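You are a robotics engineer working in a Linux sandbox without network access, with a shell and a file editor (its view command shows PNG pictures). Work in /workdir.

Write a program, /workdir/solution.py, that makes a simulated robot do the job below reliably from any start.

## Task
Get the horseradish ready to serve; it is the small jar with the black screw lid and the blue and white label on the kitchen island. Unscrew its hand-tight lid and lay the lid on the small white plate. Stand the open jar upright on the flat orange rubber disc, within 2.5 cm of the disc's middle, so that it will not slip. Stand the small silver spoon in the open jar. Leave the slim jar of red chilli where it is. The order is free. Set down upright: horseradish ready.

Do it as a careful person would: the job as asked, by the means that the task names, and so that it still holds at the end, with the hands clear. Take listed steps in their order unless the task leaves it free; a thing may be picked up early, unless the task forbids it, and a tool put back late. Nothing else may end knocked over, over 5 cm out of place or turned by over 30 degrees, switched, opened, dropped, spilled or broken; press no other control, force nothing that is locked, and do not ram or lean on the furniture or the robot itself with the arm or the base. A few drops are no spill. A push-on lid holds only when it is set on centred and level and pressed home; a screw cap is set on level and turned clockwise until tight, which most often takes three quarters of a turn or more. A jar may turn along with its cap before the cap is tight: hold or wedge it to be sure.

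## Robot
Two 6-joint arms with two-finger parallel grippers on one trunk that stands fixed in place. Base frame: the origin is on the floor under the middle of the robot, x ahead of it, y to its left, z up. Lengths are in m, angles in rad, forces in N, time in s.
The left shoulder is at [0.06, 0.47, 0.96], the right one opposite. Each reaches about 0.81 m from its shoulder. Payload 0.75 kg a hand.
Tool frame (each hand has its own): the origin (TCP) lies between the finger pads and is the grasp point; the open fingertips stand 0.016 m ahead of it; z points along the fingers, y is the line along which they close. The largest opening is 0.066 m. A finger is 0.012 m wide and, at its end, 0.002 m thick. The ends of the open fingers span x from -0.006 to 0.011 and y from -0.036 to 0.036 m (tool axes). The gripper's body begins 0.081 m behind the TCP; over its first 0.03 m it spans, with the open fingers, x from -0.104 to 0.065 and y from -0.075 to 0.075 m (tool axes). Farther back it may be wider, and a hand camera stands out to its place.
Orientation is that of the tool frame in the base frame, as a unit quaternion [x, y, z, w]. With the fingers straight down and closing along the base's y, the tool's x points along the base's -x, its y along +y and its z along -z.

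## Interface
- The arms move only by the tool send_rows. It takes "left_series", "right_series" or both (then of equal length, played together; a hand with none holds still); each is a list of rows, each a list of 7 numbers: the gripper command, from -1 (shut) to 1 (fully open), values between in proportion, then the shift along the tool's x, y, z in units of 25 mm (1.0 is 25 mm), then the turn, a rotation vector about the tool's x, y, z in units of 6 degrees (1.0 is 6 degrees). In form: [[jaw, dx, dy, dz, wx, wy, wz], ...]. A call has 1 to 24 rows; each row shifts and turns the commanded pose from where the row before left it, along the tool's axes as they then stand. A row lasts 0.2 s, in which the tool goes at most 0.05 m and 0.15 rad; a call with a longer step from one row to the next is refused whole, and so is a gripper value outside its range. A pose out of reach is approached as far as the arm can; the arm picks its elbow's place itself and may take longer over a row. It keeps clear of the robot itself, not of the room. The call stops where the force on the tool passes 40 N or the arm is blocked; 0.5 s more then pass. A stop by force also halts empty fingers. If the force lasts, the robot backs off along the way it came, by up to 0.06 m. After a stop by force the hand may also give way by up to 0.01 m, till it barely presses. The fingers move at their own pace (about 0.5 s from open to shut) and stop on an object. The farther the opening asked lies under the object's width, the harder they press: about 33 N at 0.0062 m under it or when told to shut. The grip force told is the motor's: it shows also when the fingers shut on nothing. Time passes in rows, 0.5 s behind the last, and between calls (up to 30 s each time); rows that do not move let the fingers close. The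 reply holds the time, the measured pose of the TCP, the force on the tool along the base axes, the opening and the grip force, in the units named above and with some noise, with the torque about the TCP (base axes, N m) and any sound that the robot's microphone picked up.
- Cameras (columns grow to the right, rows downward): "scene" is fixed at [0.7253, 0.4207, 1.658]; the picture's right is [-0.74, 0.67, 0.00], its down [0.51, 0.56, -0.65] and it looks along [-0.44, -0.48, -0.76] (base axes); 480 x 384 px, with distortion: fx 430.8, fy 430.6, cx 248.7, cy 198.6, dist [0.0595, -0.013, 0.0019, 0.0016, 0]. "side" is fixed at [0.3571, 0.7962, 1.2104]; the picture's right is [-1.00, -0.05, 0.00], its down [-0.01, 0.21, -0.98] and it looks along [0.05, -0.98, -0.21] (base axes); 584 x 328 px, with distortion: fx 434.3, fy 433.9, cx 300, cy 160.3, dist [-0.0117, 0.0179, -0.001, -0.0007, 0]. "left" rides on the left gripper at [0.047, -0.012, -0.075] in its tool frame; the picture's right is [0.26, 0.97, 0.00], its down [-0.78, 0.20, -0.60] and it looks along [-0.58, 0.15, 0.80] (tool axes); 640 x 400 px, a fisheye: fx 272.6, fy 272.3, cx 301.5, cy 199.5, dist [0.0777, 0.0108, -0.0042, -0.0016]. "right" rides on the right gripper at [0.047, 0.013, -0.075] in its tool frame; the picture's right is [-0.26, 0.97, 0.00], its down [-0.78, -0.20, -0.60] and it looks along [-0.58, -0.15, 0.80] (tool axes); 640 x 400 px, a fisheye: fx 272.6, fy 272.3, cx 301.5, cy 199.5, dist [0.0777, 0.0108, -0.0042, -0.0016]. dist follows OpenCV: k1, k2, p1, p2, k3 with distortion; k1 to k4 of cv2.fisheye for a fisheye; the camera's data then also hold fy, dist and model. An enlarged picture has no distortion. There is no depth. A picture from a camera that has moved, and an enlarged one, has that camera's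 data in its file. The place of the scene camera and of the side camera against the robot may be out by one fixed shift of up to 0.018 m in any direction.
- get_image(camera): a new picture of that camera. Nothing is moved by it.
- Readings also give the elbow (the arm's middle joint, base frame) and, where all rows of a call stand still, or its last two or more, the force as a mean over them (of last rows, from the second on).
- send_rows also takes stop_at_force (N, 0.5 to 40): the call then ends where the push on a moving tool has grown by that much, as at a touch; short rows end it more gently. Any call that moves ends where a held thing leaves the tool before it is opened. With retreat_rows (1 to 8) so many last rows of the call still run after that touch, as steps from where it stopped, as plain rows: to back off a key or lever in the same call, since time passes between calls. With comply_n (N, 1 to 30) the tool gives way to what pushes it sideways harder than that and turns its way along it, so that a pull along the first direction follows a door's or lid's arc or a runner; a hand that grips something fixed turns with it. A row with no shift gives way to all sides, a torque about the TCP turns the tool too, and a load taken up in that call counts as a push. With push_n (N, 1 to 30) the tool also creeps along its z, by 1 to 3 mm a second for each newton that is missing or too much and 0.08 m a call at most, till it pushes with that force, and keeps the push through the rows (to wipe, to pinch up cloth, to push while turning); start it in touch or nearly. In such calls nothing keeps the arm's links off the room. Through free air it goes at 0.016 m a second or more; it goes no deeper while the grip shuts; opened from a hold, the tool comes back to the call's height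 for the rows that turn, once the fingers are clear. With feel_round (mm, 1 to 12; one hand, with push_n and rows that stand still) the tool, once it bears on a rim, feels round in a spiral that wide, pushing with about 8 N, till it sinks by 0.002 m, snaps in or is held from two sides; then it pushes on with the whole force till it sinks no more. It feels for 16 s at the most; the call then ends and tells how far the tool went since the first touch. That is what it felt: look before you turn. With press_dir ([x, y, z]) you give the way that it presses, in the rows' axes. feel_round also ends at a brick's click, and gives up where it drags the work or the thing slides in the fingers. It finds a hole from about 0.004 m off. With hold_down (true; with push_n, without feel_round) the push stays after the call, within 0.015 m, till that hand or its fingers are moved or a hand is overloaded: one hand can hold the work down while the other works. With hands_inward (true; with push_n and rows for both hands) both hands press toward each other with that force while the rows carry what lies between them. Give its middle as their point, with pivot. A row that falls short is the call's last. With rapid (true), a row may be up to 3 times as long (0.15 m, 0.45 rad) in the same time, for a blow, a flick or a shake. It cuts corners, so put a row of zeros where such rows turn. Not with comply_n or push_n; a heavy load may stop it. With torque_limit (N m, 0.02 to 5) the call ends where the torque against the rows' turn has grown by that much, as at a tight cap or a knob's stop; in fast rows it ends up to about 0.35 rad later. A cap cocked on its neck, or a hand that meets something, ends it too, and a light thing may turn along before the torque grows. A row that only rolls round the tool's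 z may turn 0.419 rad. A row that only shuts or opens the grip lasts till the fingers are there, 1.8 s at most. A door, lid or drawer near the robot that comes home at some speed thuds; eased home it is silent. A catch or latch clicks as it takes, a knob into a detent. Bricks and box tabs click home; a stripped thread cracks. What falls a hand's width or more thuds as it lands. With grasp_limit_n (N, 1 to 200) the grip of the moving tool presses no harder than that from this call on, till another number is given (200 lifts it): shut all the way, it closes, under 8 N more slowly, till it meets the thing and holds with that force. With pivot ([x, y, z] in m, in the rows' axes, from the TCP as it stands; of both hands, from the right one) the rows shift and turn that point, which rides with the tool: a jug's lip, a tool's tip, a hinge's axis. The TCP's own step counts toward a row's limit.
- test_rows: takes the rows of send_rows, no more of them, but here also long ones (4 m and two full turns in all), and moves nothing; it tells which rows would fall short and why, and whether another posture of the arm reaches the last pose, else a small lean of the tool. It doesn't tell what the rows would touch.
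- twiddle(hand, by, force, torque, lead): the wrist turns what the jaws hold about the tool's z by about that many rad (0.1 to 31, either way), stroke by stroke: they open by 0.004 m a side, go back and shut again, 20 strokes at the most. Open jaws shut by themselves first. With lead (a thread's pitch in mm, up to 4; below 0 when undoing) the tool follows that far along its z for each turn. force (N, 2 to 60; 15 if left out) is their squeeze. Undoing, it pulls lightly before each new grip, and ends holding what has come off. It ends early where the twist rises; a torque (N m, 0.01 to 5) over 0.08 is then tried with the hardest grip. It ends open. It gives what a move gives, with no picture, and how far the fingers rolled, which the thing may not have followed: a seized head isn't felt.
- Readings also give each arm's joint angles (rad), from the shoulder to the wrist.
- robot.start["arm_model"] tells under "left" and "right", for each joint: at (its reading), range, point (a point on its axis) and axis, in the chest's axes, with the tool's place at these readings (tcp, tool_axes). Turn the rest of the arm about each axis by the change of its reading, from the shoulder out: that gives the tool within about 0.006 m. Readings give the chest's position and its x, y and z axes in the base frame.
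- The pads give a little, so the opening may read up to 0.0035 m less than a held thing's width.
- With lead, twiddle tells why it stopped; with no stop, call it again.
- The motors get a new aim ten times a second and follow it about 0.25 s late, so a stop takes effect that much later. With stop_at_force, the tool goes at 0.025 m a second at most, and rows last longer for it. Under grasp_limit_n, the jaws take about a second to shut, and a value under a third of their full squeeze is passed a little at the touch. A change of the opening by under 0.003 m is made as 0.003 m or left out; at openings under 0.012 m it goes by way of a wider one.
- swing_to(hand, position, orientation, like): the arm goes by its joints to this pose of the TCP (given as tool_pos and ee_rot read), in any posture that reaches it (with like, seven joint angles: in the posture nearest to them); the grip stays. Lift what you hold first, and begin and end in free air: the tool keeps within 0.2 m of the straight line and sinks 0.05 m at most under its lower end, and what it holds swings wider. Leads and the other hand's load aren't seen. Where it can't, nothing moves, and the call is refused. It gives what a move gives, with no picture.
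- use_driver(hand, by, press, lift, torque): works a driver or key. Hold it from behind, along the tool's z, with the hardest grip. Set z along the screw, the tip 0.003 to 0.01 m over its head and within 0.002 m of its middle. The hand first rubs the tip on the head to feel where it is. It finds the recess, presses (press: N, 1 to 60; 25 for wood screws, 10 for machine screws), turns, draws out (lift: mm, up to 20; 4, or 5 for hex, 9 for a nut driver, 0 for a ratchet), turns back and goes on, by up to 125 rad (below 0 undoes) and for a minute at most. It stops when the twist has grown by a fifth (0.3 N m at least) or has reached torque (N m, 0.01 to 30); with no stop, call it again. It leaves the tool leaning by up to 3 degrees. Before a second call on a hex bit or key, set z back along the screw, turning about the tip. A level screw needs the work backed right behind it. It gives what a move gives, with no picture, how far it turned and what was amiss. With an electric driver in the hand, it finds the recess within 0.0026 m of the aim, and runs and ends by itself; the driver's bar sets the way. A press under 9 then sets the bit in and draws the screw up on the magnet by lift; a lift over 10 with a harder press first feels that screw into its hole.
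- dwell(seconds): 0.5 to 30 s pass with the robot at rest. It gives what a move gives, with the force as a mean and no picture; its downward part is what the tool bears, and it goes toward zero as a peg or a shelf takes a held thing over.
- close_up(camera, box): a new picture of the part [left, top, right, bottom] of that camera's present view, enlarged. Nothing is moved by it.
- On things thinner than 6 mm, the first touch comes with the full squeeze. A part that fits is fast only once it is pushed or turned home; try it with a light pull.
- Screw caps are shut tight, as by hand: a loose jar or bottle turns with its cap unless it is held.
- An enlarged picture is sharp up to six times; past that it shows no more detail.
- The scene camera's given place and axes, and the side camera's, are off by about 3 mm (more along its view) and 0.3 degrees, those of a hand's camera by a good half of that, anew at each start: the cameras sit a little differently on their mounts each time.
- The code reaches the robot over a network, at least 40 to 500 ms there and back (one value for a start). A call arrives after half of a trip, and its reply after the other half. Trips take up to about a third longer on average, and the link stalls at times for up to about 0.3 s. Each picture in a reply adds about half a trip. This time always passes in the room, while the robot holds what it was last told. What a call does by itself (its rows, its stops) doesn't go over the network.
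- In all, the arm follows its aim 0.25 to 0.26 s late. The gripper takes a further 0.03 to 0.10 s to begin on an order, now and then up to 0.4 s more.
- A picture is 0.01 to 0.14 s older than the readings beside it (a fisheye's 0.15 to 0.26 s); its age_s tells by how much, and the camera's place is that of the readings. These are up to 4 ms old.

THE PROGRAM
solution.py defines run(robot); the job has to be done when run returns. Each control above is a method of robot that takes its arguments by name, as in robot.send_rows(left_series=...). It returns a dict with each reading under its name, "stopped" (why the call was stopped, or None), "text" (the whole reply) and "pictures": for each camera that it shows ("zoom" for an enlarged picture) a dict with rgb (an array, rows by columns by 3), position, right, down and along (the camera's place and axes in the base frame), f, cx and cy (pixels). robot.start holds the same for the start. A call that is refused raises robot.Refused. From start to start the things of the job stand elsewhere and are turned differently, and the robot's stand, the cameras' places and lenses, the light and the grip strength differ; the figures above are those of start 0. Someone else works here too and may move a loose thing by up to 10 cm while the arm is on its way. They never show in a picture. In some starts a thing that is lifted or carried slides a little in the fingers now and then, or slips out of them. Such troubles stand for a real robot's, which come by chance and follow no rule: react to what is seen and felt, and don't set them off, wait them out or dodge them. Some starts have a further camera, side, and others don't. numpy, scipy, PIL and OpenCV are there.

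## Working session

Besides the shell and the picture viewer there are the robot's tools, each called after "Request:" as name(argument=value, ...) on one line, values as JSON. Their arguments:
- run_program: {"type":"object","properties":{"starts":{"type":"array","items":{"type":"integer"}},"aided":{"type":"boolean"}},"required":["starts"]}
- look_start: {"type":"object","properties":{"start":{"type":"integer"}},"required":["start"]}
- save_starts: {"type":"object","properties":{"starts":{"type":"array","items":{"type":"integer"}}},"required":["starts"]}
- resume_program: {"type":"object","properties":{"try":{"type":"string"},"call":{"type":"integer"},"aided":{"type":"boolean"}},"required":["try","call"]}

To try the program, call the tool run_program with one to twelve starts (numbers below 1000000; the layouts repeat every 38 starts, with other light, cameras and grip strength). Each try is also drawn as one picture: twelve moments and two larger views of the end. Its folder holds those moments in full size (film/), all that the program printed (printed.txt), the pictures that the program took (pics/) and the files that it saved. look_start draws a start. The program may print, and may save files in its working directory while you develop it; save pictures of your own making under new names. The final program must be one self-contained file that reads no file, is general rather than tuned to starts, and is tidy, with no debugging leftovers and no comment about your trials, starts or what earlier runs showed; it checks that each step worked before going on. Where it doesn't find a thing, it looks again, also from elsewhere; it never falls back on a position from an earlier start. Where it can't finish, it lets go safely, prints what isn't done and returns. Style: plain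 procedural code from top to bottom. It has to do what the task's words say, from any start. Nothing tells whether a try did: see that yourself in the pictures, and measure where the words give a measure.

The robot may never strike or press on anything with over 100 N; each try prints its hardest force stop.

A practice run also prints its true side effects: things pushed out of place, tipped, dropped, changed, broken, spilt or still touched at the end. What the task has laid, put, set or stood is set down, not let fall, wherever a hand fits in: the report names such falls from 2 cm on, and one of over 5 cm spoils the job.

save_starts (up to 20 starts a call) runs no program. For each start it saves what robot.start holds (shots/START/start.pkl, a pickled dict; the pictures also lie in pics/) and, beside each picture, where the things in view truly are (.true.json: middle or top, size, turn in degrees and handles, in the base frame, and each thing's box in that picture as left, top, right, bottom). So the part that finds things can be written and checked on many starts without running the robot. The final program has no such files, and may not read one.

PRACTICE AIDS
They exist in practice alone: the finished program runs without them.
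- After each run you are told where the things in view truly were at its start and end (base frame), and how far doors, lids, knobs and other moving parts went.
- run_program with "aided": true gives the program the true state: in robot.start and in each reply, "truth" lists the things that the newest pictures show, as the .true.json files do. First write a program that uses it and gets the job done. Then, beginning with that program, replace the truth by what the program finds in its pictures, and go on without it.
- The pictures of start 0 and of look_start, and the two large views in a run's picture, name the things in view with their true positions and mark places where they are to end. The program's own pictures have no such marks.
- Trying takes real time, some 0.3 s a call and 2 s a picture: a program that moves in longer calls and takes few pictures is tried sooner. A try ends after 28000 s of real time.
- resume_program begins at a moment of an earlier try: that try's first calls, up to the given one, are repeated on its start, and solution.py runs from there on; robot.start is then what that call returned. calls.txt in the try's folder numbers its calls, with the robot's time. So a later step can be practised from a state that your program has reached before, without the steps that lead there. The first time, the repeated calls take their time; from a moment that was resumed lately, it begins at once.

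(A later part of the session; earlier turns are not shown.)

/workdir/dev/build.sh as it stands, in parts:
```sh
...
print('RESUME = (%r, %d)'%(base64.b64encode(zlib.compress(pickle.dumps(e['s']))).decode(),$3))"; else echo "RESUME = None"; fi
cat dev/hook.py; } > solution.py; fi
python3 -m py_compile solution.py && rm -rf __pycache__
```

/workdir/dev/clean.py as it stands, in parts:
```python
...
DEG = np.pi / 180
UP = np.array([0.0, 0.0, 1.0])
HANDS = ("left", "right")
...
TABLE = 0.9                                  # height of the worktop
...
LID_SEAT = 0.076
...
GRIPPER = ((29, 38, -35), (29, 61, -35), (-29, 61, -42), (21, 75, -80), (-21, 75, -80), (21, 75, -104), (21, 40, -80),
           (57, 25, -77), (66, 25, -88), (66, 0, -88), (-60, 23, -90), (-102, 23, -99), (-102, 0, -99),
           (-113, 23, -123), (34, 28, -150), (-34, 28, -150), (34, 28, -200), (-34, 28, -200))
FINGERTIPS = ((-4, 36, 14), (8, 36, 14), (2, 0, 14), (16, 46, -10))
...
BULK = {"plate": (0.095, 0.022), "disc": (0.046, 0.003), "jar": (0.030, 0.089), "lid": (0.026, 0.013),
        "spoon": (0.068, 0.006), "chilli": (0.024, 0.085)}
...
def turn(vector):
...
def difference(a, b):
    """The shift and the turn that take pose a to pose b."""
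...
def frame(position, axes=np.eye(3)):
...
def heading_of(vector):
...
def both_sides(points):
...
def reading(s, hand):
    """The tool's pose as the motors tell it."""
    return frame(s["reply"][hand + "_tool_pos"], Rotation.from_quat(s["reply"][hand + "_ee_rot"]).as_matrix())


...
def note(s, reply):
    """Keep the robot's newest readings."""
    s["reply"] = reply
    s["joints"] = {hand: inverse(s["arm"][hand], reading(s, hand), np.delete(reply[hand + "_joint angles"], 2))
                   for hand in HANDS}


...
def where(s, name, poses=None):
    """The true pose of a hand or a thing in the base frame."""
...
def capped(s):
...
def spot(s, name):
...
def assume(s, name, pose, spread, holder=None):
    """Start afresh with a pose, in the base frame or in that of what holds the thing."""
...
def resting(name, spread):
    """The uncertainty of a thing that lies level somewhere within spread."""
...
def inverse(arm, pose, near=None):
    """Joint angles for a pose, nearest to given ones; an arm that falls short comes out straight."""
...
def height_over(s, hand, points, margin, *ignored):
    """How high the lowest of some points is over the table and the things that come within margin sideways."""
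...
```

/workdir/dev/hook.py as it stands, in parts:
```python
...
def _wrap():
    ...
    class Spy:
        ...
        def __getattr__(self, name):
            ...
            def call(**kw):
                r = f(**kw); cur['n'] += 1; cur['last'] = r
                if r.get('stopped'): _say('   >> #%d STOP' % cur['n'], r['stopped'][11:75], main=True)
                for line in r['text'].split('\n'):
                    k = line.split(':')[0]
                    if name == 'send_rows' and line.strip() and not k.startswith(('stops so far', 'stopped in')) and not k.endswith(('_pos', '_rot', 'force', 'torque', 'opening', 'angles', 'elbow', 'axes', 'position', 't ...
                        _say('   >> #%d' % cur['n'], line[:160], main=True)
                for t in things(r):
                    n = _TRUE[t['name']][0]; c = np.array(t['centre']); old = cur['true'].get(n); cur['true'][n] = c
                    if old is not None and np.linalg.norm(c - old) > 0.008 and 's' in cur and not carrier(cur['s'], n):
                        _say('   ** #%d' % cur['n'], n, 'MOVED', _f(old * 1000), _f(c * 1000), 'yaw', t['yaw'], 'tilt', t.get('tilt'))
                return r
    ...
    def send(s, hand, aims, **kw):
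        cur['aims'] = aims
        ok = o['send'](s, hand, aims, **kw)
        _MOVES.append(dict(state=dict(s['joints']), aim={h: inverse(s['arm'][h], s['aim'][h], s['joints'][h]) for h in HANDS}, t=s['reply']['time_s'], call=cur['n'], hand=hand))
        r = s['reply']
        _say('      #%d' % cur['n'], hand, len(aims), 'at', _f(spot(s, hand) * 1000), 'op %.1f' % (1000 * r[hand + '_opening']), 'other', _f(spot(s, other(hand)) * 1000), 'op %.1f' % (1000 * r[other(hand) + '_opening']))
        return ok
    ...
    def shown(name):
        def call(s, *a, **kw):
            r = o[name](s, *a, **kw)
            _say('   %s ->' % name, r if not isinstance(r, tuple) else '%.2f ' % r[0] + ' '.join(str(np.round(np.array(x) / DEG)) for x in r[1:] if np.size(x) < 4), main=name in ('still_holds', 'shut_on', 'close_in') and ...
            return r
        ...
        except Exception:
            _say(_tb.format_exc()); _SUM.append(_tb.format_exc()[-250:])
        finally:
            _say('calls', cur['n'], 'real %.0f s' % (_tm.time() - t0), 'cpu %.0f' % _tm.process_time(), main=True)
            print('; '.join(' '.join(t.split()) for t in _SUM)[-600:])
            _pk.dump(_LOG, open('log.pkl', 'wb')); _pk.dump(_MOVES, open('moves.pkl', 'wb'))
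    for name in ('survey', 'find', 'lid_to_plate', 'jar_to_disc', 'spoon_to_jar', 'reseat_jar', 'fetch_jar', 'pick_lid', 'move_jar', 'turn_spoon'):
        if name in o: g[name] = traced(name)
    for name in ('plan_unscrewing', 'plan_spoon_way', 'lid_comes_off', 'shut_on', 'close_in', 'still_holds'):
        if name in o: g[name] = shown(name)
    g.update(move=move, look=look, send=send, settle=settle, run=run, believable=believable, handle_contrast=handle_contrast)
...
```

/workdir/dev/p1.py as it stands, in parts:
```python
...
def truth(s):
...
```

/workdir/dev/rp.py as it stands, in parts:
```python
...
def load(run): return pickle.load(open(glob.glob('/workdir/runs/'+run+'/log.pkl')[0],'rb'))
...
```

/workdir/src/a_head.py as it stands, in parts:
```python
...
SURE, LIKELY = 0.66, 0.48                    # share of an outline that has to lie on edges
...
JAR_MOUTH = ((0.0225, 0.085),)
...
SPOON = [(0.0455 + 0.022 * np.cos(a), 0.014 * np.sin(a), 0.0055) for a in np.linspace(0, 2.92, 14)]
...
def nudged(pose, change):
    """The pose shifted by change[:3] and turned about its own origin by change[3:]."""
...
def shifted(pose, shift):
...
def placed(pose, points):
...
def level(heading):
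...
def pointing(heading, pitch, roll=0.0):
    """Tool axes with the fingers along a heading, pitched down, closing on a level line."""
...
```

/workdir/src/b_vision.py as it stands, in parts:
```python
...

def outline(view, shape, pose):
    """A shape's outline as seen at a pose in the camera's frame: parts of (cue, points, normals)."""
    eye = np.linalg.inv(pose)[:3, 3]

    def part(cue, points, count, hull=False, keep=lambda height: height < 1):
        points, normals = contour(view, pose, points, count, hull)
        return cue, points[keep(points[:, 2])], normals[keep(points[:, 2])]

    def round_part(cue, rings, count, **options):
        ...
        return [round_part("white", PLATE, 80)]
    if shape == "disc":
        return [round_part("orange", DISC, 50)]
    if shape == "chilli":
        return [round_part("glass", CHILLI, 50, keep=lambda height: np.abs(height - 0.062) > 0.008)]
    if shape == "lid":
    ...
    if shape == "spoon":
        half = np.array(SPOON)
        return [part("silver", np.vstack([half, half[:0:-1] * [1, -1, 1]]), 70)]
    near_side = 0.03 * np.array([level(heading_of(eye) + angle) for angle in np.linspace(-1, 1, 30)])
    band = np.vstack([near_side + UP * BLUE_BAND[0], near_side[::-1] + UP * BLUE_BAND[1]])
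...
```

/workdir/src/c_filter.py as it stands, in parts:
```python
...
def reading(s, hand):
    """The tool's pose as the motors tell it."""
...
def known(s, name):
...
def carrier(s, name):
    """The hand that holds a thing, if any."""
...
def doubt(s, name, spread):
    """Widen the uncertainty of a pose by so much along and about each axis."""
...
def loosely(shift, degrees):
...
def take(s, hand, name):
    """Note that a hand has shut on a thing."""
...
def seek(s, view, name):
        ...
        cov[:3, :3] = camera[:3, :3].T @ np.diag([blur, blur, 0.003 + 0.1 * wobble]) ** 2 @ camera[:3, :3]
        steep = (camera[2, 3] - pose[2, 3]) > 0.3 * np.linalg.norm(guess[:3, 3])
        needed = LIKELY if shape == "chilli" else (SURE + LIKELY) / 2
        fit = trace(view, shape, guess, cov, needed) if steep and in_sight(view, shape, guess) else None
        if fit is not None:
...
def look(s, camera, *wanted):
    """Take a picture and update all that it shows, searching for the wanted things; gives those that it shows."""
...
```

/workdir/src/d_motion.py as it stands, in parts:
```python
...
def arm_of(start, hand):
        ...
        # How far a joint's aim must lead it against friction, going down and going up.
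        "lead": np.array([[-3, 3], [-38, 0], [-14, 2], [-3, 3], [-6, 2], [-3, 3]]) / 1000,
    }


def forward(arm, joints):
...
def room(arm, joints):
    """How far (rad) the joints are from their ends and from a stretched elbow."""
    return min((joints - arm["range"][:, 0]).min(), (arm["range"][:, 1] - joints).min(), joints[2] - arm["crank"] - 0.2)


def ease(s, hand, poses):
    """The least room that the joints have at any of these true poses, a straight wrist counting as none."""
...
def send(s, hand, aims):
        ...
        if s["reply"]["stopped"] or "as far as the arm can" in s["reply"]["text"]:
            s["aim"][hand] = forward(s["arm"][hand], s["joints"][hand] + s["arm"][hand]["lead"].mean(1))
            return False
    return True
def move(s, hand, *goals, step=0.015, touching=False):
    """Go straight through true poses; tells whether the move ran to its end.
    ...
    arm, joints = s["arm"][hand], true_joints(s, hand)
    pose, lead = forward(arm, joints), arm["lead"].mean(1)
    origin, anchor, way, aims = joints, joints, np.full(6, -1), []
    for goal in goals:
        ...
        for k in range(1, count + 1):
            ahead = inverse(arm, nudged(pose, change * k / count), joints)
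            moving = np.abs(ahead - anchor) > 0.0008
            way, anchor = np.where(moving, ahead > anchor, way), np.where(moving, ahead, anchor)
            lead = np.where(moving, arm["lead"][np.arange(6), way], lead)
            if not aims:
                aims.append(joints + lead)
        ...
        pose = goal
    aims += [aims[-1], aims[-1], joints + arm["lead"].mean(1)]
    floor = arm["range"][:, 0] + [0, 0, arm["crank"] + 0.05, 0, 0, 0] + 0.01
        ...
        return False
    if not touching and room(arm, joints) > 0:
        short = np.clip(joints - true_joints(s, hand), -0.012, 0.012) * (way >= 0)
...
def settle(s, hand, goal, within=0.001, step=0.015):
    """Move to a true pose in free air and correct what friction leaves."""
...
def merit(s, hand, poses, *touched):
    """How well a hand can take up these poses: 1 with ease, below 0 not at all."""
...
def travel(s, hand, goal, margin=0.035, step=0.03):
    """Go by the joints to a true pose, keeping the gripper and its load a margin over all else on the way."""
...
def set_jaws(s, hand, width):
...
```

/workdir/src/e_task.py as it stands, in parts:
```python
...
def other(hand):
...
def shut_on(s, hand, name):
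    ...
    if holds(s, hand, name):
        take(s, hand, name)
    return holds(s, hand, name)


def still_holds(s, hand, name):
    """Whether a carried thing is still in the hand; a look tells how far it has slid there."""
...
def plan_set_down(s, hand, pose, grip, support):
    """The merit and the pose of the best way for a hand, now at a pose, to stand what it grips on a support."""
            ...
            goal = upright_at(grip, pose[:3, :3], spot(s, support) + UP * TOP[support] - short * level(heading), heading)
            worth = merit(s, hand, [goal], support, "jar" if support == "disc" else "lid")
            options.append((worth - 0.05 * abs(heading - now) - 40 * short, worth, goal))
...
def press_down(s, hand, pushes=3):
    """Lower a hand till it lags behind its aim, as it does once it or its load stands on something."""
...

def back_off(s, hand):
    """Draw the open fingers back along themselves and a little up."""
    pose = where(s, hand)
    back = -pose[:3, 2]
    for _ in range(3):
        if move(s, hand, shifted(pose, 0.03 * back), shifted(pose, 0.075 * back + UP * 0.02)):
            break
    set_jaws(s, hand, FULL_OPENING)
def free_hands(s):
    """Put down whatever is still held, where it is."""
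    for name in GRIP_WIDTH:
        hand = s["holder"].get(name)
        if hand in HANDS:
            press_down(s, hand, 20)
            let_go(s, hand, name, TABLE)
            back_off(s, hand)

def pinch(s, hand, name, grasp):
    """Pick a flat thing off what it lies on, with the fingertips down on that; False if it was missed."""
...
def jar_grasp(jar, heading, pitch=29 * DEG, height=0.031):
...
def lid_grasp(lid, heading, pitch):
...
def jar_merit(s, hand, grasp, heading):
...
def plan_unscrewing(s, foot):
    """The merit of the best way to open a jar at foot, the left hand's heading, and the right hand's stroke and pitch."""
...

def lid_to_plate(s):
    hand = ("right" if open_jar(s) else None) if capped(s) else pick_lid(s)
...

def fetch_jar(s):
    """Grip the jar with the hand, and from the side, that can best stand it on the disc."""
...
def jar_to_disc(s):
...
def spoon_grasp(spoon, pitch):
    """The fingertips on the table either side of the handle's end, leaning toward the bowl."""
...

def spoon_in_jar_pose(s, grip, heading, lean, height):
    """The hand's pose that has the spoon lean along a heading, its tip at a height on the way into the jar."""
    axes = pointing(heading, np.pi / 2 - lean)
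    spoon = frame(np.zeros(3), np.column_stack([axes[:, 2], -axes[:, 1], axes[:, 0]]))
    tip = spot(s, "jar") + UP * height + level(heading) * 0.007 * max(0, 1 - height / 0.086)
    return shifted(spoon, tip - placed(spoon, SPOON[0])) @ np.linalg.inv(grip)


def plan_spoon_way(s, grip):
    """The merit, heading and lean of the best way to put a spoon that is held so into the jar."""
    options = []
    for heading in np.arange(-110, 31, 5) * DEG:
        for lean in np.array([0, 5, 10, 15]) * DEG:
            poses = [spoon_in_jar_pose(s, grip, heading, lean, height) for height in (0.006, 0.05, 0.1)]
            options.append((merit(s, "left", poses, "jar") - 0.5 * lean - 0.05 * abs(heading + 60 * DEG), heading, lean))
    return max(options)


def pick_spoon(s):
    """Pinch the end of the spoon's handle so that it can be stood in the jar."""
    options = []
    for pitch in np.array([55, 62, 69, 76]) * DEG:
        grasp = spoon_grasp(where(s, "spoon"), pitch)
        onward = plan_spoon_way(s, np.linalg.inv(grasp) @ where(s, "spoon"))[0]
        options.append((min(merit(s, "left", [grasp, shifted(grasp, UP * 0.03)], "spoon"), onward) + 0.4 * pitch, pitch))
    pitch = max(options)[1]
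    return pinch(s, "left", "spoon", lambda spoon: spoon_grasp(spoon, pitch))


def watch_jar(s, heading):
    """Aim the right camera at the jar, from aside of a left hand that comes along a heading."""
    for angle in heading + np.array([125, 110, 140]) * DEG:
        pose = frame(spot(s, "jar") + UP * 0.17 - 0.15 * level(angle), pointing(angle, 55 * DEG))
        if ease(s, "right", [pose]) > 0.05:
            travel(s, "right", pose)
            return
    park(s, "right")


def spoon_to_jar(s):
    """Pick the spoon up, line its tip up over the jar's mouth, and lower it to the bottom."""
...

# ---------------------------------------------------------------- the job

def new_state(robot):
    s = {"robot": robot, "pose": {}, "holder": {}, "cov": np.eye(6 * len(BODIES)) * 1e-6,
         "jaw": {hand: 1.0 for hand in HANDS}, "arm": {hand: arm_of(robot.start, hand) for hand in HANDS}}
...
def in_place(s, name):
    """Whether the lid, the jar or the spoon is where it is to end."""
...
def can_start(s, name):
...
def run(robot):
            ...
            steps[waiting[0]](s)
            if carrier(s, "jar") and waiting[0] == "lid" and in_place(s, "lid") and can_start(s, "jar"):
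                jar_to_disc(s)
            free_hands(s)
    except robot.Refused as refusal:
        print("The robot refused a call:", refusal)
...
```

View /workdir/dev/o1.png

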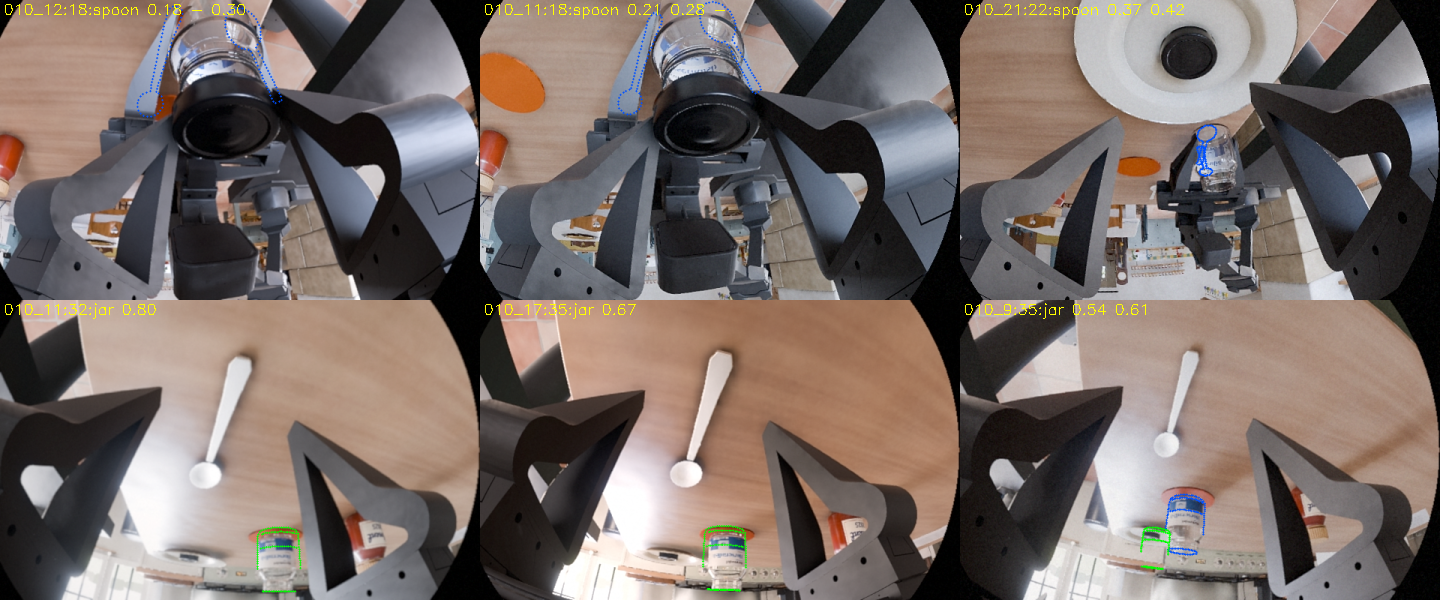

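```bash
cd /workdir/dev; export OMP_NUM_THREADS=1; cat p1.py | head -30; cat > p2.py <<'E'
from rp import *
from p1 import truth
import types
def world(k):
    st=pickle.load(open('/workdir/shots/%d/start.pkl'%k,'rb')); s=new_state(types.SimpleNamespace(start=st)); T=truth(k)
    J=np.array(T['jar'])
    for n,p in(('jar',J),('plate',J+[.07,-.14,0]),('disc',T['disc']),('chilli',J+[.28,.2,0])): assume(s,n,frame([p[0],p[1],.9]),resting(n,.002))
    assume(s,'spoon',frame([J[0]+.05,J[1]+.29,.9],turn(-UP*np.pi/2)),resting('spoon',.002))
    return s
if __name__=='__main__':
  for k in range(38):
    s=world(k); w,h,stroke,pitch=plan_unscrewing(s,spot(s,'jar')); pose=jar_grasp(where(s,'jar'),h)
    assume(s,'lid',frame(spot(s,'plate')+UP*.005),resting('lid',.002))
    m,g=plan_set_down(s,'left',pose,np.linalg.inv(pose)@where(s,'jar'),'disc')
    off=np.linalg.norm((g@np.linalg.inv(pose)@where(s,'jar'))[:2,3]-spot(s,'disc')[:2])
    best=(-9,)
    for heading in np.arange(-30,121,15)*DEG:
        for pitch,height in ((29*DEG,.031),(19*DEG,.044)):
            p=jar_grasp(where(s,'jar'),heading,pitch,height); best=max(best,(round(min(jar_merit(s,'right',p,heading),plan_set_down(s,'right',p,np.linalg.inv(p)@where(s,'jar'),'disc')[0]),2),round(pitch/DEG),round(heading/DEG)))
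    if m<.99 or off>.001 or w<.9: print(k,'open %.2f left %.2f off %.0f'%(w,m,off*1000),'right',best)
E
python3 p2.py
```

```text
from rp import *
import json,time
def truth(s):
    T={}
    for f in glob.glob(f'/workdir/shots/{s%38}/pics/*.true.json'):
        for t in json.load(open(f))['things']: T[t['name']]=np.array(t.get('centre',t.get('top')))
    J=T['horseradish jar']*[1,1,0]+[0,0,.9]
    return {'jar':J,'plate':J+[.07,-.14,0],'disc':T['rubber jar ring']*[1,1,0]+[0,0,.9],'spoon':J+[.05,.29,0],'chilli':J+[.28,.2,0]}
class R: pass
def mk(k):
    r=R(); r.start=pickle.load(open(f'/workdir/shots/{k}/start.pkl','rb')); s=new_state(r); T=truth(k)
    for n,p in T.items(): assume(s,n,frame(p,turn(UP*(-90*DEG if n=='spoon' else 0))),resting(n,.002))
    return s,T
if __name__=='__main__':
  for k in range(38):
    s,T=mk(k); t=time.time()
    m,h,st,pp=plan_unscrewing(s,T['jar']); o='%2d J %s un %.2f %4.0f %s'%(k,T['jar'][:2]*100,m,h/DEG,np.r_[st,pp]/DEG)
    s['holder']['lid']=None; s['pose']['lid']=frame(T['plate']); s['pose']['jar']=frame(T['disc']+UP*.003)
    b=max((merit(s,'left',[jar_grasp(frame(T['disc']+UP*.003),a)],'jar','disc')-.05*abs(a-h),a) for a in np.arange(-130,20,5)*DEG)
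    o+=' | disc %s %.2f %4.0f'%(T['disc'][:2]*100,b[0],b[1]/DEG)
    op=[]
    for pitch in np.array([55, 62, 69, 76]) * DEG:
        g=spoon_grasp(where(s,'spoon'),pitch); w=plan_spoon_way(s,np.linalg.inv(g)@where(s,'spoon'))
        op.append((min(merit(s,'left',[g,shifted(g,UP*.03)],'spoon'),w[0])+.4*pitch,pitch,w))
    v,p,w=max(op); o+=' | spoon %.2f a%.0f way %.2f %4.0f lean %.0f'%(v-.4*p,p/DEG,w[0],w[1]/DEG,w[2]/DEG)
    g=spoon_grasp(where(s,'spoon'),p); P=spoon_in_jar_pose(s,np.linalg.inv(g)@where(s,'spoon'),w[1],w[2],0.1)
    print(o,np.round(inverse(s['arm']['left'],g)[3:]/DEG),np.round(inverse(s['arm']['left'],P)[3:]/DEG),'%.1f'%(time.time()-t))
9 open 0.77 left 1.00 off 0 right (1.0, 29, 15)
10 open 0.91 left 0.87 off 0 right (1.0, 29, 15)
14 open 0.92 left 0.60 off 12 right (1.0, 29, 15)
27 open 0.99 left 0.79 off 0 right (1.0, 29, 15)
36 open 0.77 left 1.00 off 0 right (np.float64(0.68), 29, 15)
```

```bash
cd /workdir/dev; export OMP_NUM_THREADS=1; cat > t8.py <<'E'
from rp import *
for f in sorted(glob.glob('/workdir/runs/010_*/moves.pkl')):
    M=[m for m in pickle.load(open(f,'rb')) if 'aims' in m]; arm=[x for x in load(f.split('/')[-2]) if 'step' in x][0]['s']['arm']['left']
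    def b(sel): 
        x=[min(m['after'][2],m['before'][2])-arm['crank'] for m in M if sel(m)]; return '%.2f'%min(x) if x else '-'
    print(f.split('/')[-2][9:],'bend: left jar',b(lambda m:'jar' in m['load']),'spoon',b(lambda m:'spoon' in m['load']),'right stroke',b(lambda m:m['hand']=='right' and m['touching'] and not m['load']),'lid',b(lambda m:'lid' in m['load']),'any right',b(lambda m:m['hand']=='right'),'any left',b(lambda m:m['hand']=='left'),
     'max F %.0f %.0f'%tuple(max(np.linalg.norm(m['force']) for m in M if m['hand']==h) for h in HANDS))
E
python3 t8.py
cat > p3.py <<'E'
from p2 import *
import rp
def show():
  seen=set()
  for k in range(38):
    s=world(k); key=tuple(spot(s,'jar').round(2))
    if key in seen: continue
    seen.add(key); w,h,stroke,pitch=plan_unscrewing(s,spot(s,'jar'))
    R=[inverse(s['arm']['right'],lid_grasp(where(s,'lid'),e,pitch)) for e in stroke]; L=inverse(s['arm']['left'],jar_grasp(where(s,'jar'),h))
    print(k,np.array(key[:2])*100,'%.2f'%w,round(h/DEG),stroke/DEG,round(pitch/DEG),'bend R %.2f %.2f L %.2f'%(R[0][2]-.241,R[1][2]-.241,L[2]-.241),'j4 %.2f %.2f'%(R[0][4],R[1][4]))
show()
rp.room=lambda arm,j: min((j-arm["range"][:,0]).min(),(arm["range"][:,1]-j).min(),.6*(j[2]-arm["crank"]-.2))
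print(); show()
E
python3 p3.py
```

```text
10 bend: left jar 0.31 spoon 0.45 right stroke 0.47 lid 0.47 any right 0.15 any left 0.31 max F 36 22
11 bend: left jar 0.62 spoon 0.51 right stroke 0.78 lid 0.78 any right 0.64 any left 0.51 max F 27 20
12 bend: left jar 0.92 spoon 1.30 right stroke 0.82 lid 0.82 any right 0.82 any left 0.60 max F 16 19
13 bend: left jar 0.63 spoon 0.97 right stroke 0.72 lid 0.72 any right 0.72 any left 0.63 max F 18 20
17 bend: left jar 0.53 spoon 1.14 right stroke 0.41 lid 0.41 any right 0.16 any left 0.53 max F 22 34
21 bend: left jar 1.07 spoon 1.35 right stroke 0.61 lid 0.61 any right 0.61 any left 1.02 max F 20 26
27 bend: left jar 0.42 spoon 0.49 right stroke 0.58 lid 0.58 any right 0.54 any left 0.42 max F 26 28
3 bend: left jar 0.55 spoon 0.58 right stroke 0.78 lid 0.78 any right 0.77 any left 0.55 max F 26 16
4 bend: left jar 0.54 spoon 1.04 right stroke 0.80 lid 0.80 any right 0.52 any left 0.54 max F 27 21
7 bend: left jar 0.93 spoon 1.30 right stroke 0.87 lid 0.87 any right 0.79 any left 0.83 max F 14 12
8 bend: left jar 0.59 spoon 1.03 right stroke 0.83 lid 0.83 any right 0.22 any left 0.00 max F 28 26
9 bend: left jar 0.43 spoon 0.50 right stroke 0.35 lid 0.35 any right 0.17 any left 0.37 max F 30 29
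0 [ 42. -10.] 1.00 -90 [ 60. 120.] 65 bend R 1.26 0.88 L 0.90 j4 0.95 1.47
1 [ 47. -15.] 0.92 -75 [ 75. 135.] 65 bend R 1.15 0.56 L 0.49 j4 1.10 1.76
5 [42.  0.] 1.00 -110 [ 40. 100.] 65 bend R 0.83 0.58 L 1.01 j4 1.11 1.38
6 [ 47. -10.] 0.98 -90 [ 60. 120.] 65 bend R 1.06 0.53 L 0.61 j4 1.03 1.63
9 [ 52. -10.] 0.77 -80 [ 64. 106.] 50 bend R 1.12 0.52 L 0.42 j4 0.80 1.49
21 [42. -5.] 1.00 -90 [ 60. 120.] 65 bend R 1.08 0.63 L 1.13 j4 1.01 1.53
28 [47. -5.] 1.00 -100 [ 44. 100.] 65 bend R 0.88 0.53 L 0.69 j4 1.07 1.45

0 [ 42. -10.] 1.00 -90 [ 60. 120.] 65 bend R 1.26 0.88 L 0.90 j4 0.95 1.47
1 [ 47. -15.] 0.89 -70 [ 74. 130.] 65 bend R 1.16 0.63 L 0.56 j4 1.09 1.69
5 [42.  0.] 1.00 -120 [30. 90.] 65 bend R 0.79 0.68 L 0.79 j4 1.16 1.27
6 [ 47. -10.] 1.00 -90 [ 54. 110.] 65 bend R 1.08 0.67 L 0.61 j4 1.01 1.49
9 [ 52. -10.] 0.61 -80 [ 64. 106.] 50 bend R 1.12 0.52 L 0.42 j4 0.80 1.49
21 [42. -5.] 1.00 -95 [ 55. 115.] 65 bend R 1.09 0.70 L 1.07 j4 1.00 1.47
28 [47. -5.] 0.96 -105 [43. 99.] 57 bend R 1.07 0.71 L 0.55 j4 0.83 1.31
```

```bash
cd /workdir/dev; export OMP_NUM_THREADS=1; for k in 3 4 7 9 10 11 12 13 17 21 27; do echo $k $(grep -E "^L[0-9]+ #[0-9]+ t[0-9]+ [rs] .*spoon\[.*t(8|9|10)[0-9]" ../runs/010_start$k/log.txt | sed -E 's/^(L[0-9]+) \S+ \S+ (.).*\|.*(spoon[-+][0-9]*).*\|.*/\1\2 \3/; s/^(L[0-9]+) \S+ \S+ (.) .*ERR.*/\1\2 none/' | sed 's/spoon//' | tr '\n' ' '); done
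```

```text
3 L43r +63 L45r +51 L46s -29 L48r +59 L49s -32 L50r +57
4 L37r +63 L39r none L40s -28 L42r none L43s -35 L44r none
7 L37r +55 L39r +60 L40s none L42r +55 L43s none L44r -38
9 L48r +65 L50r +55 L51s +50 L53r +57 L54s +58 L55r +52
10 L37r +61 L39r +64 L40s -19 L42r +62 L43s -16 L44r +52
11 L37r +63 L39r +61 L40s -21 L42r +56 L43s -23 L44r +51
12 L37r +60 L39r +53 L40s +58 L42r +54 L43s +53 L44r +58
13 L37r +57 L39r +61 L40s -39 L42r +58 L43s -34 L44r +54
17 L40r +57 L42r +54 L43s -15 L45r +65 L46s -21 L47r -45
21 L38r +61 L40r +62 L41s none L43r +63 L44s none L45r +54
27 L43r +55 L45r +52 L46s +79 L48r +50 L49s +76 L50r -39
```

```bash
cd /workdir/dev; export OMP_NUM_THREADS=1; python3 ov2.py o1.png 4 360 010_3:48:spoon 010_7:42:spoon 010_27:48:spoon 010_12:42:spoon 010_4:42:spoon 010_21:43:spoon 010_27:49:spoon 010_21:42:spoon
```

```text
(no output)
```

View /workdir/dev/o1.png

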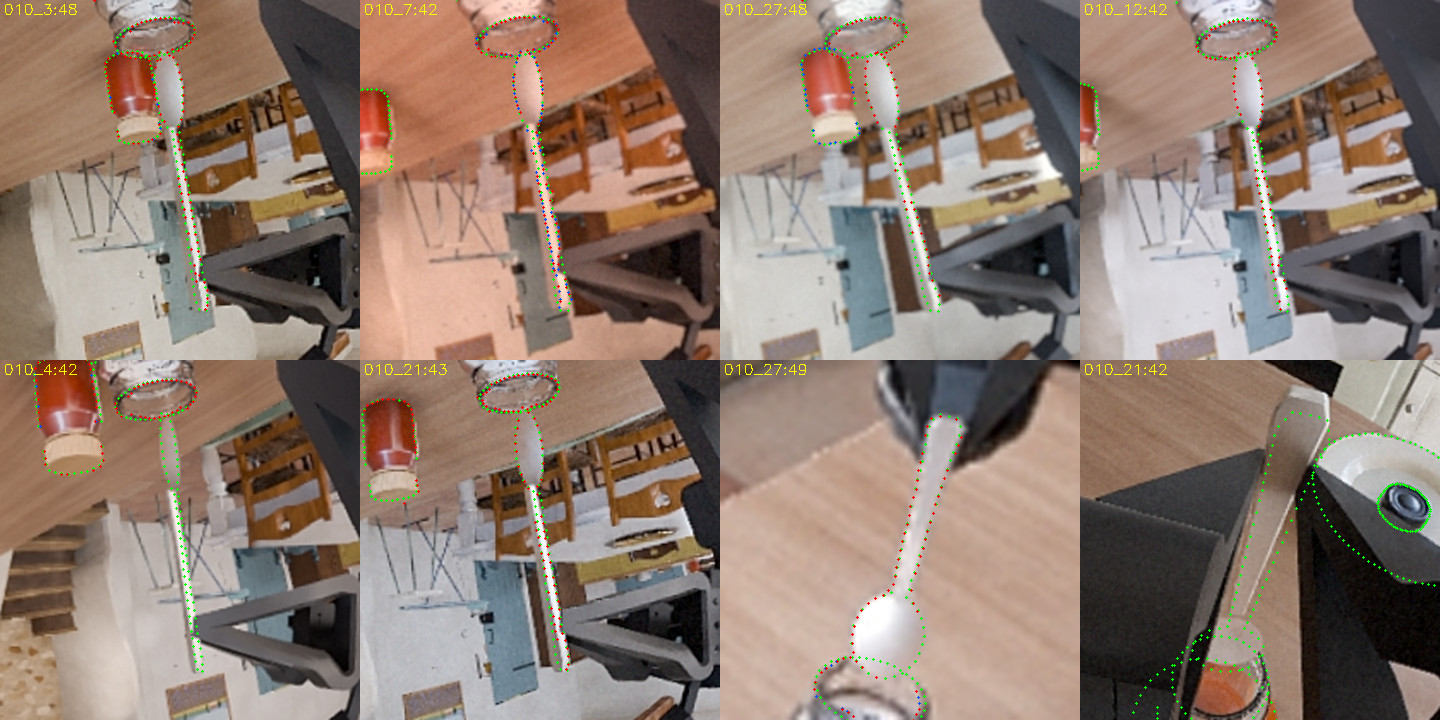

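```bash
cd /workdir; cp -r src dev/src_v3; python3 - <<'E'
def sub(p,*pairs):
    t=open(p).read()
    for a,b in pairs:
        assert t.count(a)==1,(p,a,t.count(a)); t=t.replace(a,b)
    open(p,'w').write(t)
sub('src/b_vision.py' if 'def outline' in open('src/b_vision.py').read() else 'src/a_head.py',
('''        half = np.array(SPOON)
        return [part("silver", np.vstack([half, half[:0:-1] * [1, -1, 1]]), 70)]
''','''        points = np.vstack([SPOON, np.array(SPOON)[:0:-1] * [1, -1, 1]])
        return [part("silver", points, 80, keep=lambda height: height > 0.0054),
                part("silver", points, 60, keep=lambda height: height < 0.0054)]
'''))
sub('src/c_filter.py',
('''        steep = (camera[2, 3] - pose[2, 3]) > 0.3 * np.linalg.norm(guess[:3, 3])
        needed = LIKELY if shape == "chilli" else (SURE + LIKELY) / 2
''','''        top = JAR_MOUTH[0][1] if shape == "open jar" else 0.0
        steep = camera[2, 3] - pose[2, 3] - top > 0.3 * np.linalg.norm(guess[:3, 3])
        needed = LIKELY if shape == "chilli" else SURE if known(s, name) else (SURE + LIKELY) / 2
'''))
sub('src/d_motion.py',
('''        "lead": np.array([[-3, 3], [-38, 0], [-14, 2], [-3, 3], [-6, 2], [-3, 3]]) / 1000,
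    }
''','''        "lead": np.array([[-1, 5], [-30, 8], [-10, 5], [-3, 3], [-6, 0], [-3, 3]]) / 1000,
    }


def leads(arm, pose):
    """The joints' leads at a pose: the farther out the hand is, the more the shoulder has to bear."""
    outreach = np.linalg.norm((placed(pose, -0.09 * UP) - arm["shoulder"])[:2]) - 0.48
    return arm["lead"] - outreach * np.outer(np.arange(6) == 1, [0.115, 0.035])
'''),
('''    return min((joints - arm["range"][:, 0]).min(), (arm["range"][:, 1] - joints).min(), joints[2] - arm["crank"] - 0.2)
''','''    bend = joints[2] - arm["crank"]
    return min((joints - arm["range"][:, 0]).min(), (arm["range"][:, 1] - joints).min(), 0.6 * (bend - 0.2))
'''),
('''            s["aim"][hand] = forward(s["arm"][hand], s["joints"][hand] + s["arm"][hand]["lead"].mean(1))
''','''            arm = s["arm"][hand]
            s["aim"][hand] = forward(arm, s["joints"][hand] + leads(arm, reading(s, hand)).mean(1))
'''),
('''    pose, lead = forward(arm, joints), arm["lead"].mean(1)
''','''    pose = forward(arm, joints)
'''),
('''            ahead = inverse(arm, nudged(pose, change * k / count), joints)
''','''            waypoint = nudged(pose, change * k / count)
            ahead, both = inverse(arm, waypoint, joints), leads(arm, waypoint)
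'''),
('''            lead = np.where(moving, arm["lead"][np.arange(6), way], lead)
''','''            lead = np.where(way < 0, both.mean(1), both[np.arange(6), way])
'''),
('''joints + arm["lead"].mean(1)]''','''joints + both.mean(1)]'''),
('''    if not touching and room(arm, joints) > 0:''','''    if not touching and room(arm, joints) > 0.05:'''),
)
t=open('src/e_task.py').read()
a=t.index('def spoon_in_jar_pose'); b=t.index('# ---------------------------------------------------------------- the job')
new='''def spoon_in_jar_pose(s, grip, heading, lean, height):
    """The hand's pose that has the spoon lean along a heading, its tip at a height on the way into the jar."""
    axes = pointing(heading, np.pi / 2 - lean)
    spoon = frame(np.zeros(3), np.column_stack([axes[:, 2], -axes[:, 1], axes[:, 0]]))
    tip = spot(s, "jar") + UP * height + level(heading) * 0.007 * max(0, 1 - height / 0.086)
    return shifted(spoon, tip - placed(spoon, SPOON[0])) @ np.linalg.inv(grip)


def plan_spoon_way(s, hand, grip):
    """The merit, heading and lean of the best way for a hand to put a spoon that is held so into the jar."""
    options = []
    for heading in np.arange(-110, 31, 5) * DEG:
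        for lean in np.array([0, 5, 10, 15]) * DEG:
            way = s["arm"][hand]["side"] * heading
            poses = [spoon_in_jar_pose(s, grip, way, lean, height) for height in (0.006, 0.05, 0.1)]
            worth = merit(s, hand, poses, "jar")
            options.append((worth - 0.5 * lean - 0.05 * abs(heading + 60 * DEG), worth, way, lean))
    return max(options)[1:]


def plan_spoon_grasp(s):
    """The merit, hand and pitch of the best grasp on the spoon, and the heading along which it then enters the jar."""
    options = []
    for hand in HANDS:
        for pitch in np.arange(48, 77, 7) * DEG:
            grasp = spoon_grasp(where(s, "spoon"), pitch)
            worth = merit(s, hand, [grasp, shifted(grasp, UP * 0.03)], "spoon")
            onward, heading, _ = plan_spoon_way(s, hand, np.linalg.inv(grasp) @ where(s, "spoon"))
            options.append((min(worth, onward) + 0.4 * pitch, min(worth, onward), hand, pitch, heading))
    return max(options)[1:]


def watch_jar(s, hand, heading):
    """Bring the other hand's camera to the jar, aside of this hand's heading; tells whether it shows the jar."""
    eye, side = other(hand), s["arm"][hand]["side"]
    poses = []
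    for distance, pitch in ((0.15, 55), (0.19, 45), (0.23, 38)):
        for angle in heading + side * np.array([130, 120, 145]) * DEG:
            poses.append(frame(spot(s, "jar") + UP * 0.17 - distance * level(angle), pointing(angle, pitch * DEG)))
    for pose in sorted(poses, key=lambda pose: -min(ease(s, eye, [pose]), 0.12))[:3]:
        if ease(s, eye, [pose]) > 0:
            travel(s, eye, pose)
        if "jar" in look(s, eye, "jar"):
            return True
    return False


def line_up_spoon(s, hand, goal):
    """Settle at a pose that goal gives for the newest estimates; tells whether both spoon and jar were then seen."""
    settle(s, hand, goal(), 0.002)
    shown = set()
    for _ in range(3):
        if not still_holds(s, hand, "spoon"):
            return False
        shown |= look(s, other(hand), "jar") | look(s, "scene")
        if "spoon" in shown:
            break
        doubt(s, "spoon", [0.004, 0, 0.004, 0, 8 * DEG, 0])
    return shown >= {"spoon", "jar"}


def spoon_to_jar(s):
    """Pinch the end of the spoon's handle, line its tip up over the jar's mouth, and lower it to the bottom."""
    def pose_at(height):
        return spoon_in_jar_pose(s, s["pose"]["spoon"], heading, lean, height)

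    worth, hand, pitch, heading = plan_spoon_grasp(s)
    if worth < -0.1 or not watch_jar(s, hand, heading):
        return
    if not pinch(s, hand, "spoon", lambda spoon: spoon_grasp(spoon, pitch)):
        return
    for _ in range(4):
        expected = spot(s, "jar")
        _, heading, lean = plan_spoon_way(s, hand, s["pose"]["spoon"])
        travel(s, hand, shifted(pose_at(0.105), -0.04 * level(heading)), margin=0.025, step=0.02)
        if not line_up_spoon(s, hand, lambda: where(s, hand)):
            return
        if np.linalg.norm(spot(s, "jar") - expected) < 0.02:
            break
        watch_jar(s, hand, heading)
    for _ in range(4):
        if not line_up_spoon(s, hand, lambda: pose_at(0.098)):
            return
        if np.linalg.norm(pose_at(0.098)[:3, 3] - spot(s, hand)) < 0.004:
            break
    move(s, hand, *[pose_at(height) for height in (0.092, 0.07, 0.05, 0.03, 0.005)], step=0.006, touching=True)
    set_jaws(s, hand, 0.03)
    assume(s, "spoon", frame(UP * 0.13), loosely(0.001, 1), "jar")
    back_off(s, hand)


'''
open('src/e_task.py','w').write(t[:a]+new+t[b:])
sub('src/e_task.py',
('''        take(s, hand, name)
    return holds''','''        take(s, hand, name)
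        s["taken at"][hand] = where(s, hand)
    return holds'''),
('''    """Put down whatever is still held, where it is."""''','''    """Put down whatever is still held: the spoon where it lay, a round thing where it is."""'''),
('''        if hand in HANDS:
            press_down(s, hand, 20)''','''        if hand in HANDS:
            if name == "spoon":
                travel(s, hand, shifted(s["taken at"][hand], UP * 0.025), margin=0.02, step=0.02)
            press_down(s, hand, 20)'''),
('''            worth = merit(s, hand, [goal], support, "jar" if support == "disc" else "lid")''',
 '''            worth = merit(s, hand, [goal, backed_off(goal)], support, "jar" if support == "disc" else "lid")'''),
('''def back_off(s, hand):
    """Draw the open fingers back along themselves and a little up."""
    pose = where(s, hand)
    back = -pose[:3, 2]
    for _ in range(3):
        if move(s, hand, shifted(pose, 0.03 * back), shifted(pose, 0.075 * back + UP * 0.02)):
''','''def backed_off(pose):
    return shifted(pose, UP * 0.02 - 0.07 * pose[:3, 2])


def back_off(s, hand):
    """Draw the open fingers back along themselves and a little up."""
    pose = where(s, hand)
    for _ in range(3):
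        if move(s, hand, shifted(pose, -0.03 * pose[:3, 2]), backed_off(pose)):
'''),
('''"holder": {}, "cov"''','''"holder": {}, "taken at": {}, "cov"'''),
('''            if carrier(s, "jar") and waiting[0] == "lid" and in_place(s, "lid") and can_start(s, "jar"):
                jar_to_disc(s)
''','''            if carrier(s, "jar") and waiting[0] == "lid" and in_place(s, "lid") and can_start(s, "jar"):
                if plan_set_down(s, "left", where(s, "left"), s["pose"]["jar"], "disc")[0] > 0.8:
                    jar_to_disc(s)
'''),
)
E
cd dev; export OMP_NUM_THREADS=1; python3 p2.py; cat > p4.py <<'E'
from p2 import *
import time
rng=np.random.default_rng(1); C=[]
for k in range(38):
    s=world(k); assume(s,'lid',frame(spot(s,'plate')+UP*.005),resting('lid',.002)); assume(s,'jar',frame(spot(s,'disc')+UP*.003),resting('jar',.002))
    t=time.time(); w,hand,pitch,h=plan_spoon_grasp(s); t=time.time()-t
    poses=[(d,round(a/DEG),round(ease(s,'right',[frame(spot(s,"jar")+UP*.17-d*level(h+a),pointing(h+a,p*DEG))]),2)) for d,p in((.15,55),(.19,45),(.23,38)) for a in np.array([130,120,145])*DEG]
    best=sorted(poses,key=lambda x:-min(x[2],.12))[0]
    if w<.95 or best[:2]!=(.15,130): print(k,'%.2f'%w,hand,round(pitch/DEG),round(h/DEG),'watch',best[0],best[1],best[2],'%.1fs'%t,end=' | ')
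    P=where(s,'spoon')
    for _ in range(2):
        d=level(rng.uniform(0,7))*rng.uniform(.05,.1); s['pose']['spoon']=shifted(P,d); C.append((plan_spoon_grasp(s)[0],k,spot(s,'spoon')[:2].round(2)))
print(); print([(round(float(c[0]),2),c[1],list(map(float,c[2]))) for c in C if c[0]<.3],len(C))
E
python3 p4.py
```

```text
1 open 0.89 left 1.00 off 0 right (1.0, 29, 15)
9 open 0.61 left 1.00 off 0 right (1.0, 19, 15)
10 open 0.89 left 0.68 off 0 right (1.0, 29, 15)
14 open 0.89 left 0.42 off 12 right (1.0, 29, 15)
16 open 0.89 left 1.00 off 0 right (1.0, 29, 15)
26 open 0.89 left 1.00 off 0 right (1.0, 29, 15)
27 open 1.00 left 0.64 off 0 right (1.0, 29, 15)
29 open 0.89 left 1.00 off 0 right (1.0, 29, 15)
36 open 0.61 left 1.00 off 0 right (np.float64(0.51), 29, 15)
4 1.00 left 76 -60 watch 0.15 120 0.13 1.0s | 5 1.00 left 76 -60 watch 0.15 120 0.16 1.0s | 8 1.00 left 76 -60 watch 0.19 130 0.28 0.6s | 9 0.97 left 76 -55 watch 0.15 120 0.19 0.6s | 10 1.00 left 76 -30 watch 0.19 120 0.23 0.6s | 18 1.00 left 76 -60 watch 0.15 120 0.18 0.7s | 28 1.00 left 76 -60 watch 0.15 120 0.29 0.7s | 32 1.00 left 76 -60 watch 0.19 130 0.37 0.9s | 34 1.00 left 76 -60 watch 0.19 130 0.39 0.7s | 36 1.00 left 76 -60 watch 0.19 130 0.3 0.7s | 37 1.00 left 76 -60 watch 0.19 130 0.33 0.7s | 
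[(-0.01, 9, [0.64, 0.21]), (0.19, 14, [0.61, 0.11])] 76
```

```bash
cd /workdir; python3 - <<'E'
t=open('src/e_task.py').read()
a=t.index('def line_up_spoon'); b=t.index('def spoon_to_jar')
t=t[:a]+'''def spoon_and_jar_show(s, hand):
    """Look at the carried spoon and the jar, allowing for ever more slide; tells whether both were seen."""
    shown = set()
    for _ in range(3):
        if not still_holds(s, hand, "spoon"):
            return False
        shown |= look(s, other(hand), "jar") | look(s, "scene")
        if shown >= {"spoon", "jar"}:
            return True
        doubt(s, "spoon", [0.004, 0, 0.004, 0, 8 * DEG, 0])
    return False


'''+t[b:]
t=t.replace('''        if not line_up_spoon(s, hand, lambda: where(s, hand)):''','''        if not spoon_and_jar_show(s, hand):''')
t=t.replace('''        if not line_up_spoon(s, hand, lambda: pose_at(0.098)):''','''        settle(s, hand, pose_at(0.098), 0.002)
        if not spoon_and_jar_show(s, hand):''')
open('src/e_task.py','w').write(t)
p='dev/hook.py'; t=open(p).read()
t=t.replace("for name in ('plan_unscrewing', 'plan_spoon_way', 'lid_comes_off', 'shut_on', 'close_in', 'still_holds'):","for name in ('plan_unscrewing', 'plan_spoon_grasp', 'lid_comes_off', 'shut_on', 'close_in', 'still_holds', 'watch_jar', 'spoon_and_jar_show'):")
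t=t.replace("main=name in ('still_holds', 'shut_on', 'close_in') and not r","main=r is False or r is np.False_")
t=t.replace("str(np.round(np.array(x) / DEG)) for x","x if isinstance(x, str) else str(np.round(np.array(x) / DEG)) for x")
t=t.replace("'yaw', t['yaw'], 'tilt', t.get('tilt'))","'yaw', t['yaw'], 'tilt', t.get('tilt'), main=True)")
open(p,'w').write(t)
E
cat > dev/mock.py <<'E'
"""Kinematic dry run of the task logic: no pictures, things are where the world says."""
from rp import *
import rp,types,traceback
from p2 import world
def dry(k,tweak=None,verbose=False):
    W=world(k); st=pickle.load(open('/workdir/shots/%d/start.pkl'%k,'rb'))
    true={n:where(W,n) for n in BULK}
    if tweak: tweak(true)
    held={}; pose={h:reading(W,h) for h in HANDS}; q=dict(W['joints']); op={h:.066 for h in HANDS}; log=[]; cap=[True,0.]
    def now(n):
        if n=='lid' and cap[0]: return now('jar')@frame(UP*LID_SEAT)
        return pose[held[n][0]]@held[n][1] if n in held else true[n]
    def reply(): return dict({h+k:v for h in HANDS for k,v in(('_tool_pos',pose[h][:3,3]),('_ee_rot',Rotation.from_matrix(pose[h][:3,:3]).as_quat()),('_joint angles',np.insert(q[h],2,0)),('_opening',op[h]))},stopped=None,text='')
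    def move(s,hand,*goals,step=.015,touching=False):
        for g in goals:
            d=difference(pose[hand],g); n=int(max(np.linalg.norm(d[:3])/.01,np.linalg.norm(d[3:])/.1))+1; p0=pose[hand]
            for i in range(1,n+1):
                p=nudged(p0,d*i/n); pts=np.vstack([placed(p,both_sides(FINGERTIPS)[[0,1,4,5]])]+[placed(p@held[m][1],[[0,0,0]]) for m in held if held[m][0]==hand and m!='spoon'])
                floor=TABLE+(.005 if held.get('lid',[0])[0]==hand else 0)
                if touching and pts[:,2].min()<floor-.001 and d[2]<0: break
                if touching and hand=='right' and cap[0] and op[hand]<.06 and d[2]>.008:
                    if cap[1]<4.7: break
                    held['lid']=(hand,np.linalg.inv(pose[hand])@now('lid')); cap[0]=False
                if touching and hand=='right' and cap[0] and op[hand]<.06: cap[1]+=d[5]/n
                j=inverse(s['arm'][hand],p,q[hand]); r=room(s['arm'][hand],j)
                if r<-.05 or np.abs(j-q[hand]).max()>.8: log.append('%s room %.2f jump %.1f'%(hand,r,np.abs(j-q[hand]).max()))
                c=height_over(s,hand,placed(p,both_sides(GRIPPER)),0.0,'spoon')
                if c<0: log.append('%s hits %.0f'%(hand,c*1000))
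                q[hand]=j; pose[hand]=forward(s['arm'][hand],j)
        note(s,reply()); return True
    def set_jaws(s,hand,width):
        op[hand]=min(width,.066)
        for n in list(held):
            if held[n][0]==hand and width>0:
                P=now(n); true[n]=P if P[2,2]<.8 else frame([*P[:2,3],max(P[2,3],TABLE)],turn(UP*heading_of(P[:3,0]))); del held[n]
        if width==0:
            for n,off,w in(('lid',UP*.007,.049),('jar',UP*.035,.058),('spoon',[-.048,0,0],.0103)):
                if np.linalg.norm(placed(now(n),off)-pose[hand][:3,3])<.022:
                    op[hand]=w
                    if not(n=='lid' and cap[0]): held[n]=(hand,np.linalg.inv(pose[hand])@now(n))
                    break
        note(s,reply())
    def look(s,camera,*wanted):
        for n in BULK:
            if n=='lid' and capped(s) or (n=='spoon' and s['holder'].get(n)=='jar') or carrier(s,n): continue
            if known(s,n) or n in wanted: assume(s,n,now(n),resting(n,.002))
        return {n for n in BULK if known(s,n)}
    old={n:getattr(rp,n) for n in('move','set_jaws','look','lid_to_plate','jar_to_disc','spoon_to_jar','fetch_jar')}
    for n in list(old)[3:]: setattr(rp,n,lambda s,n=n:(log.append(n),old[n](s))[1])
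    rp.move,rp.set_jaws,rp.look=move,set_jaws,look
    try: rp.run(types.SimpleNamespace(start=st,Refused=KeyboardInterrupt))
    except Exception: log.append(traceback.format_exc()[-400:])
    for n,f in old.items(): setattr(rp,n,f)
    out=[x for i,x in enumerate(log) if i==0 or x[:9]!=log[i-1][:9] or ' ' not in x]
    return ' '.join(out).replace('lid_to_plate','L').replace('jar_to_disc','J').replace('spoon_to_jar','S')
if __name__=='__main__':
    for k in range(int(sys.argv[1]),38,2): print(k,dry(k),end='; ',flush=True)
E
cd dev; export OMP_NUM_THREADS=1; time (python3 mock.py 0 > a.txt & python3 mock.py 1 > b.txt; wait); cat a.txt b.txt | cut -c1-2500
```

```text
0 L J S; 2 L J S; 4 L J S; 6 L J S; 8 L J S; 10 L J fetch_jar S; 12 L J S; 14 L J fetch_jar S; 16 L J S; 18 L J S; 20 L J S; 22 L J S; 24 L J S; 26 L J S; 28 L J S; 30 L J S; 32 L J S; 34 L J S; 36 L J S; 1 L J S; 3 L J S; 5 L J S; 7 L J S; 9 L J S; 11 L J S; 13 L J S; 15 L J S; 17 L J S; 19 L J S; 21 L J S; 23 L J S; 25 L J S; 27 L J fetch_jar S; 29 L J S; 31 L J S; 33 L J S; 35 L J S; 37 L J S; 
real	0m46.123s
user	1m19.820s
sys	0m0.220s
```

```bash
cd /workdir; dev/build.sh quiet
```

```text
(no output)
```

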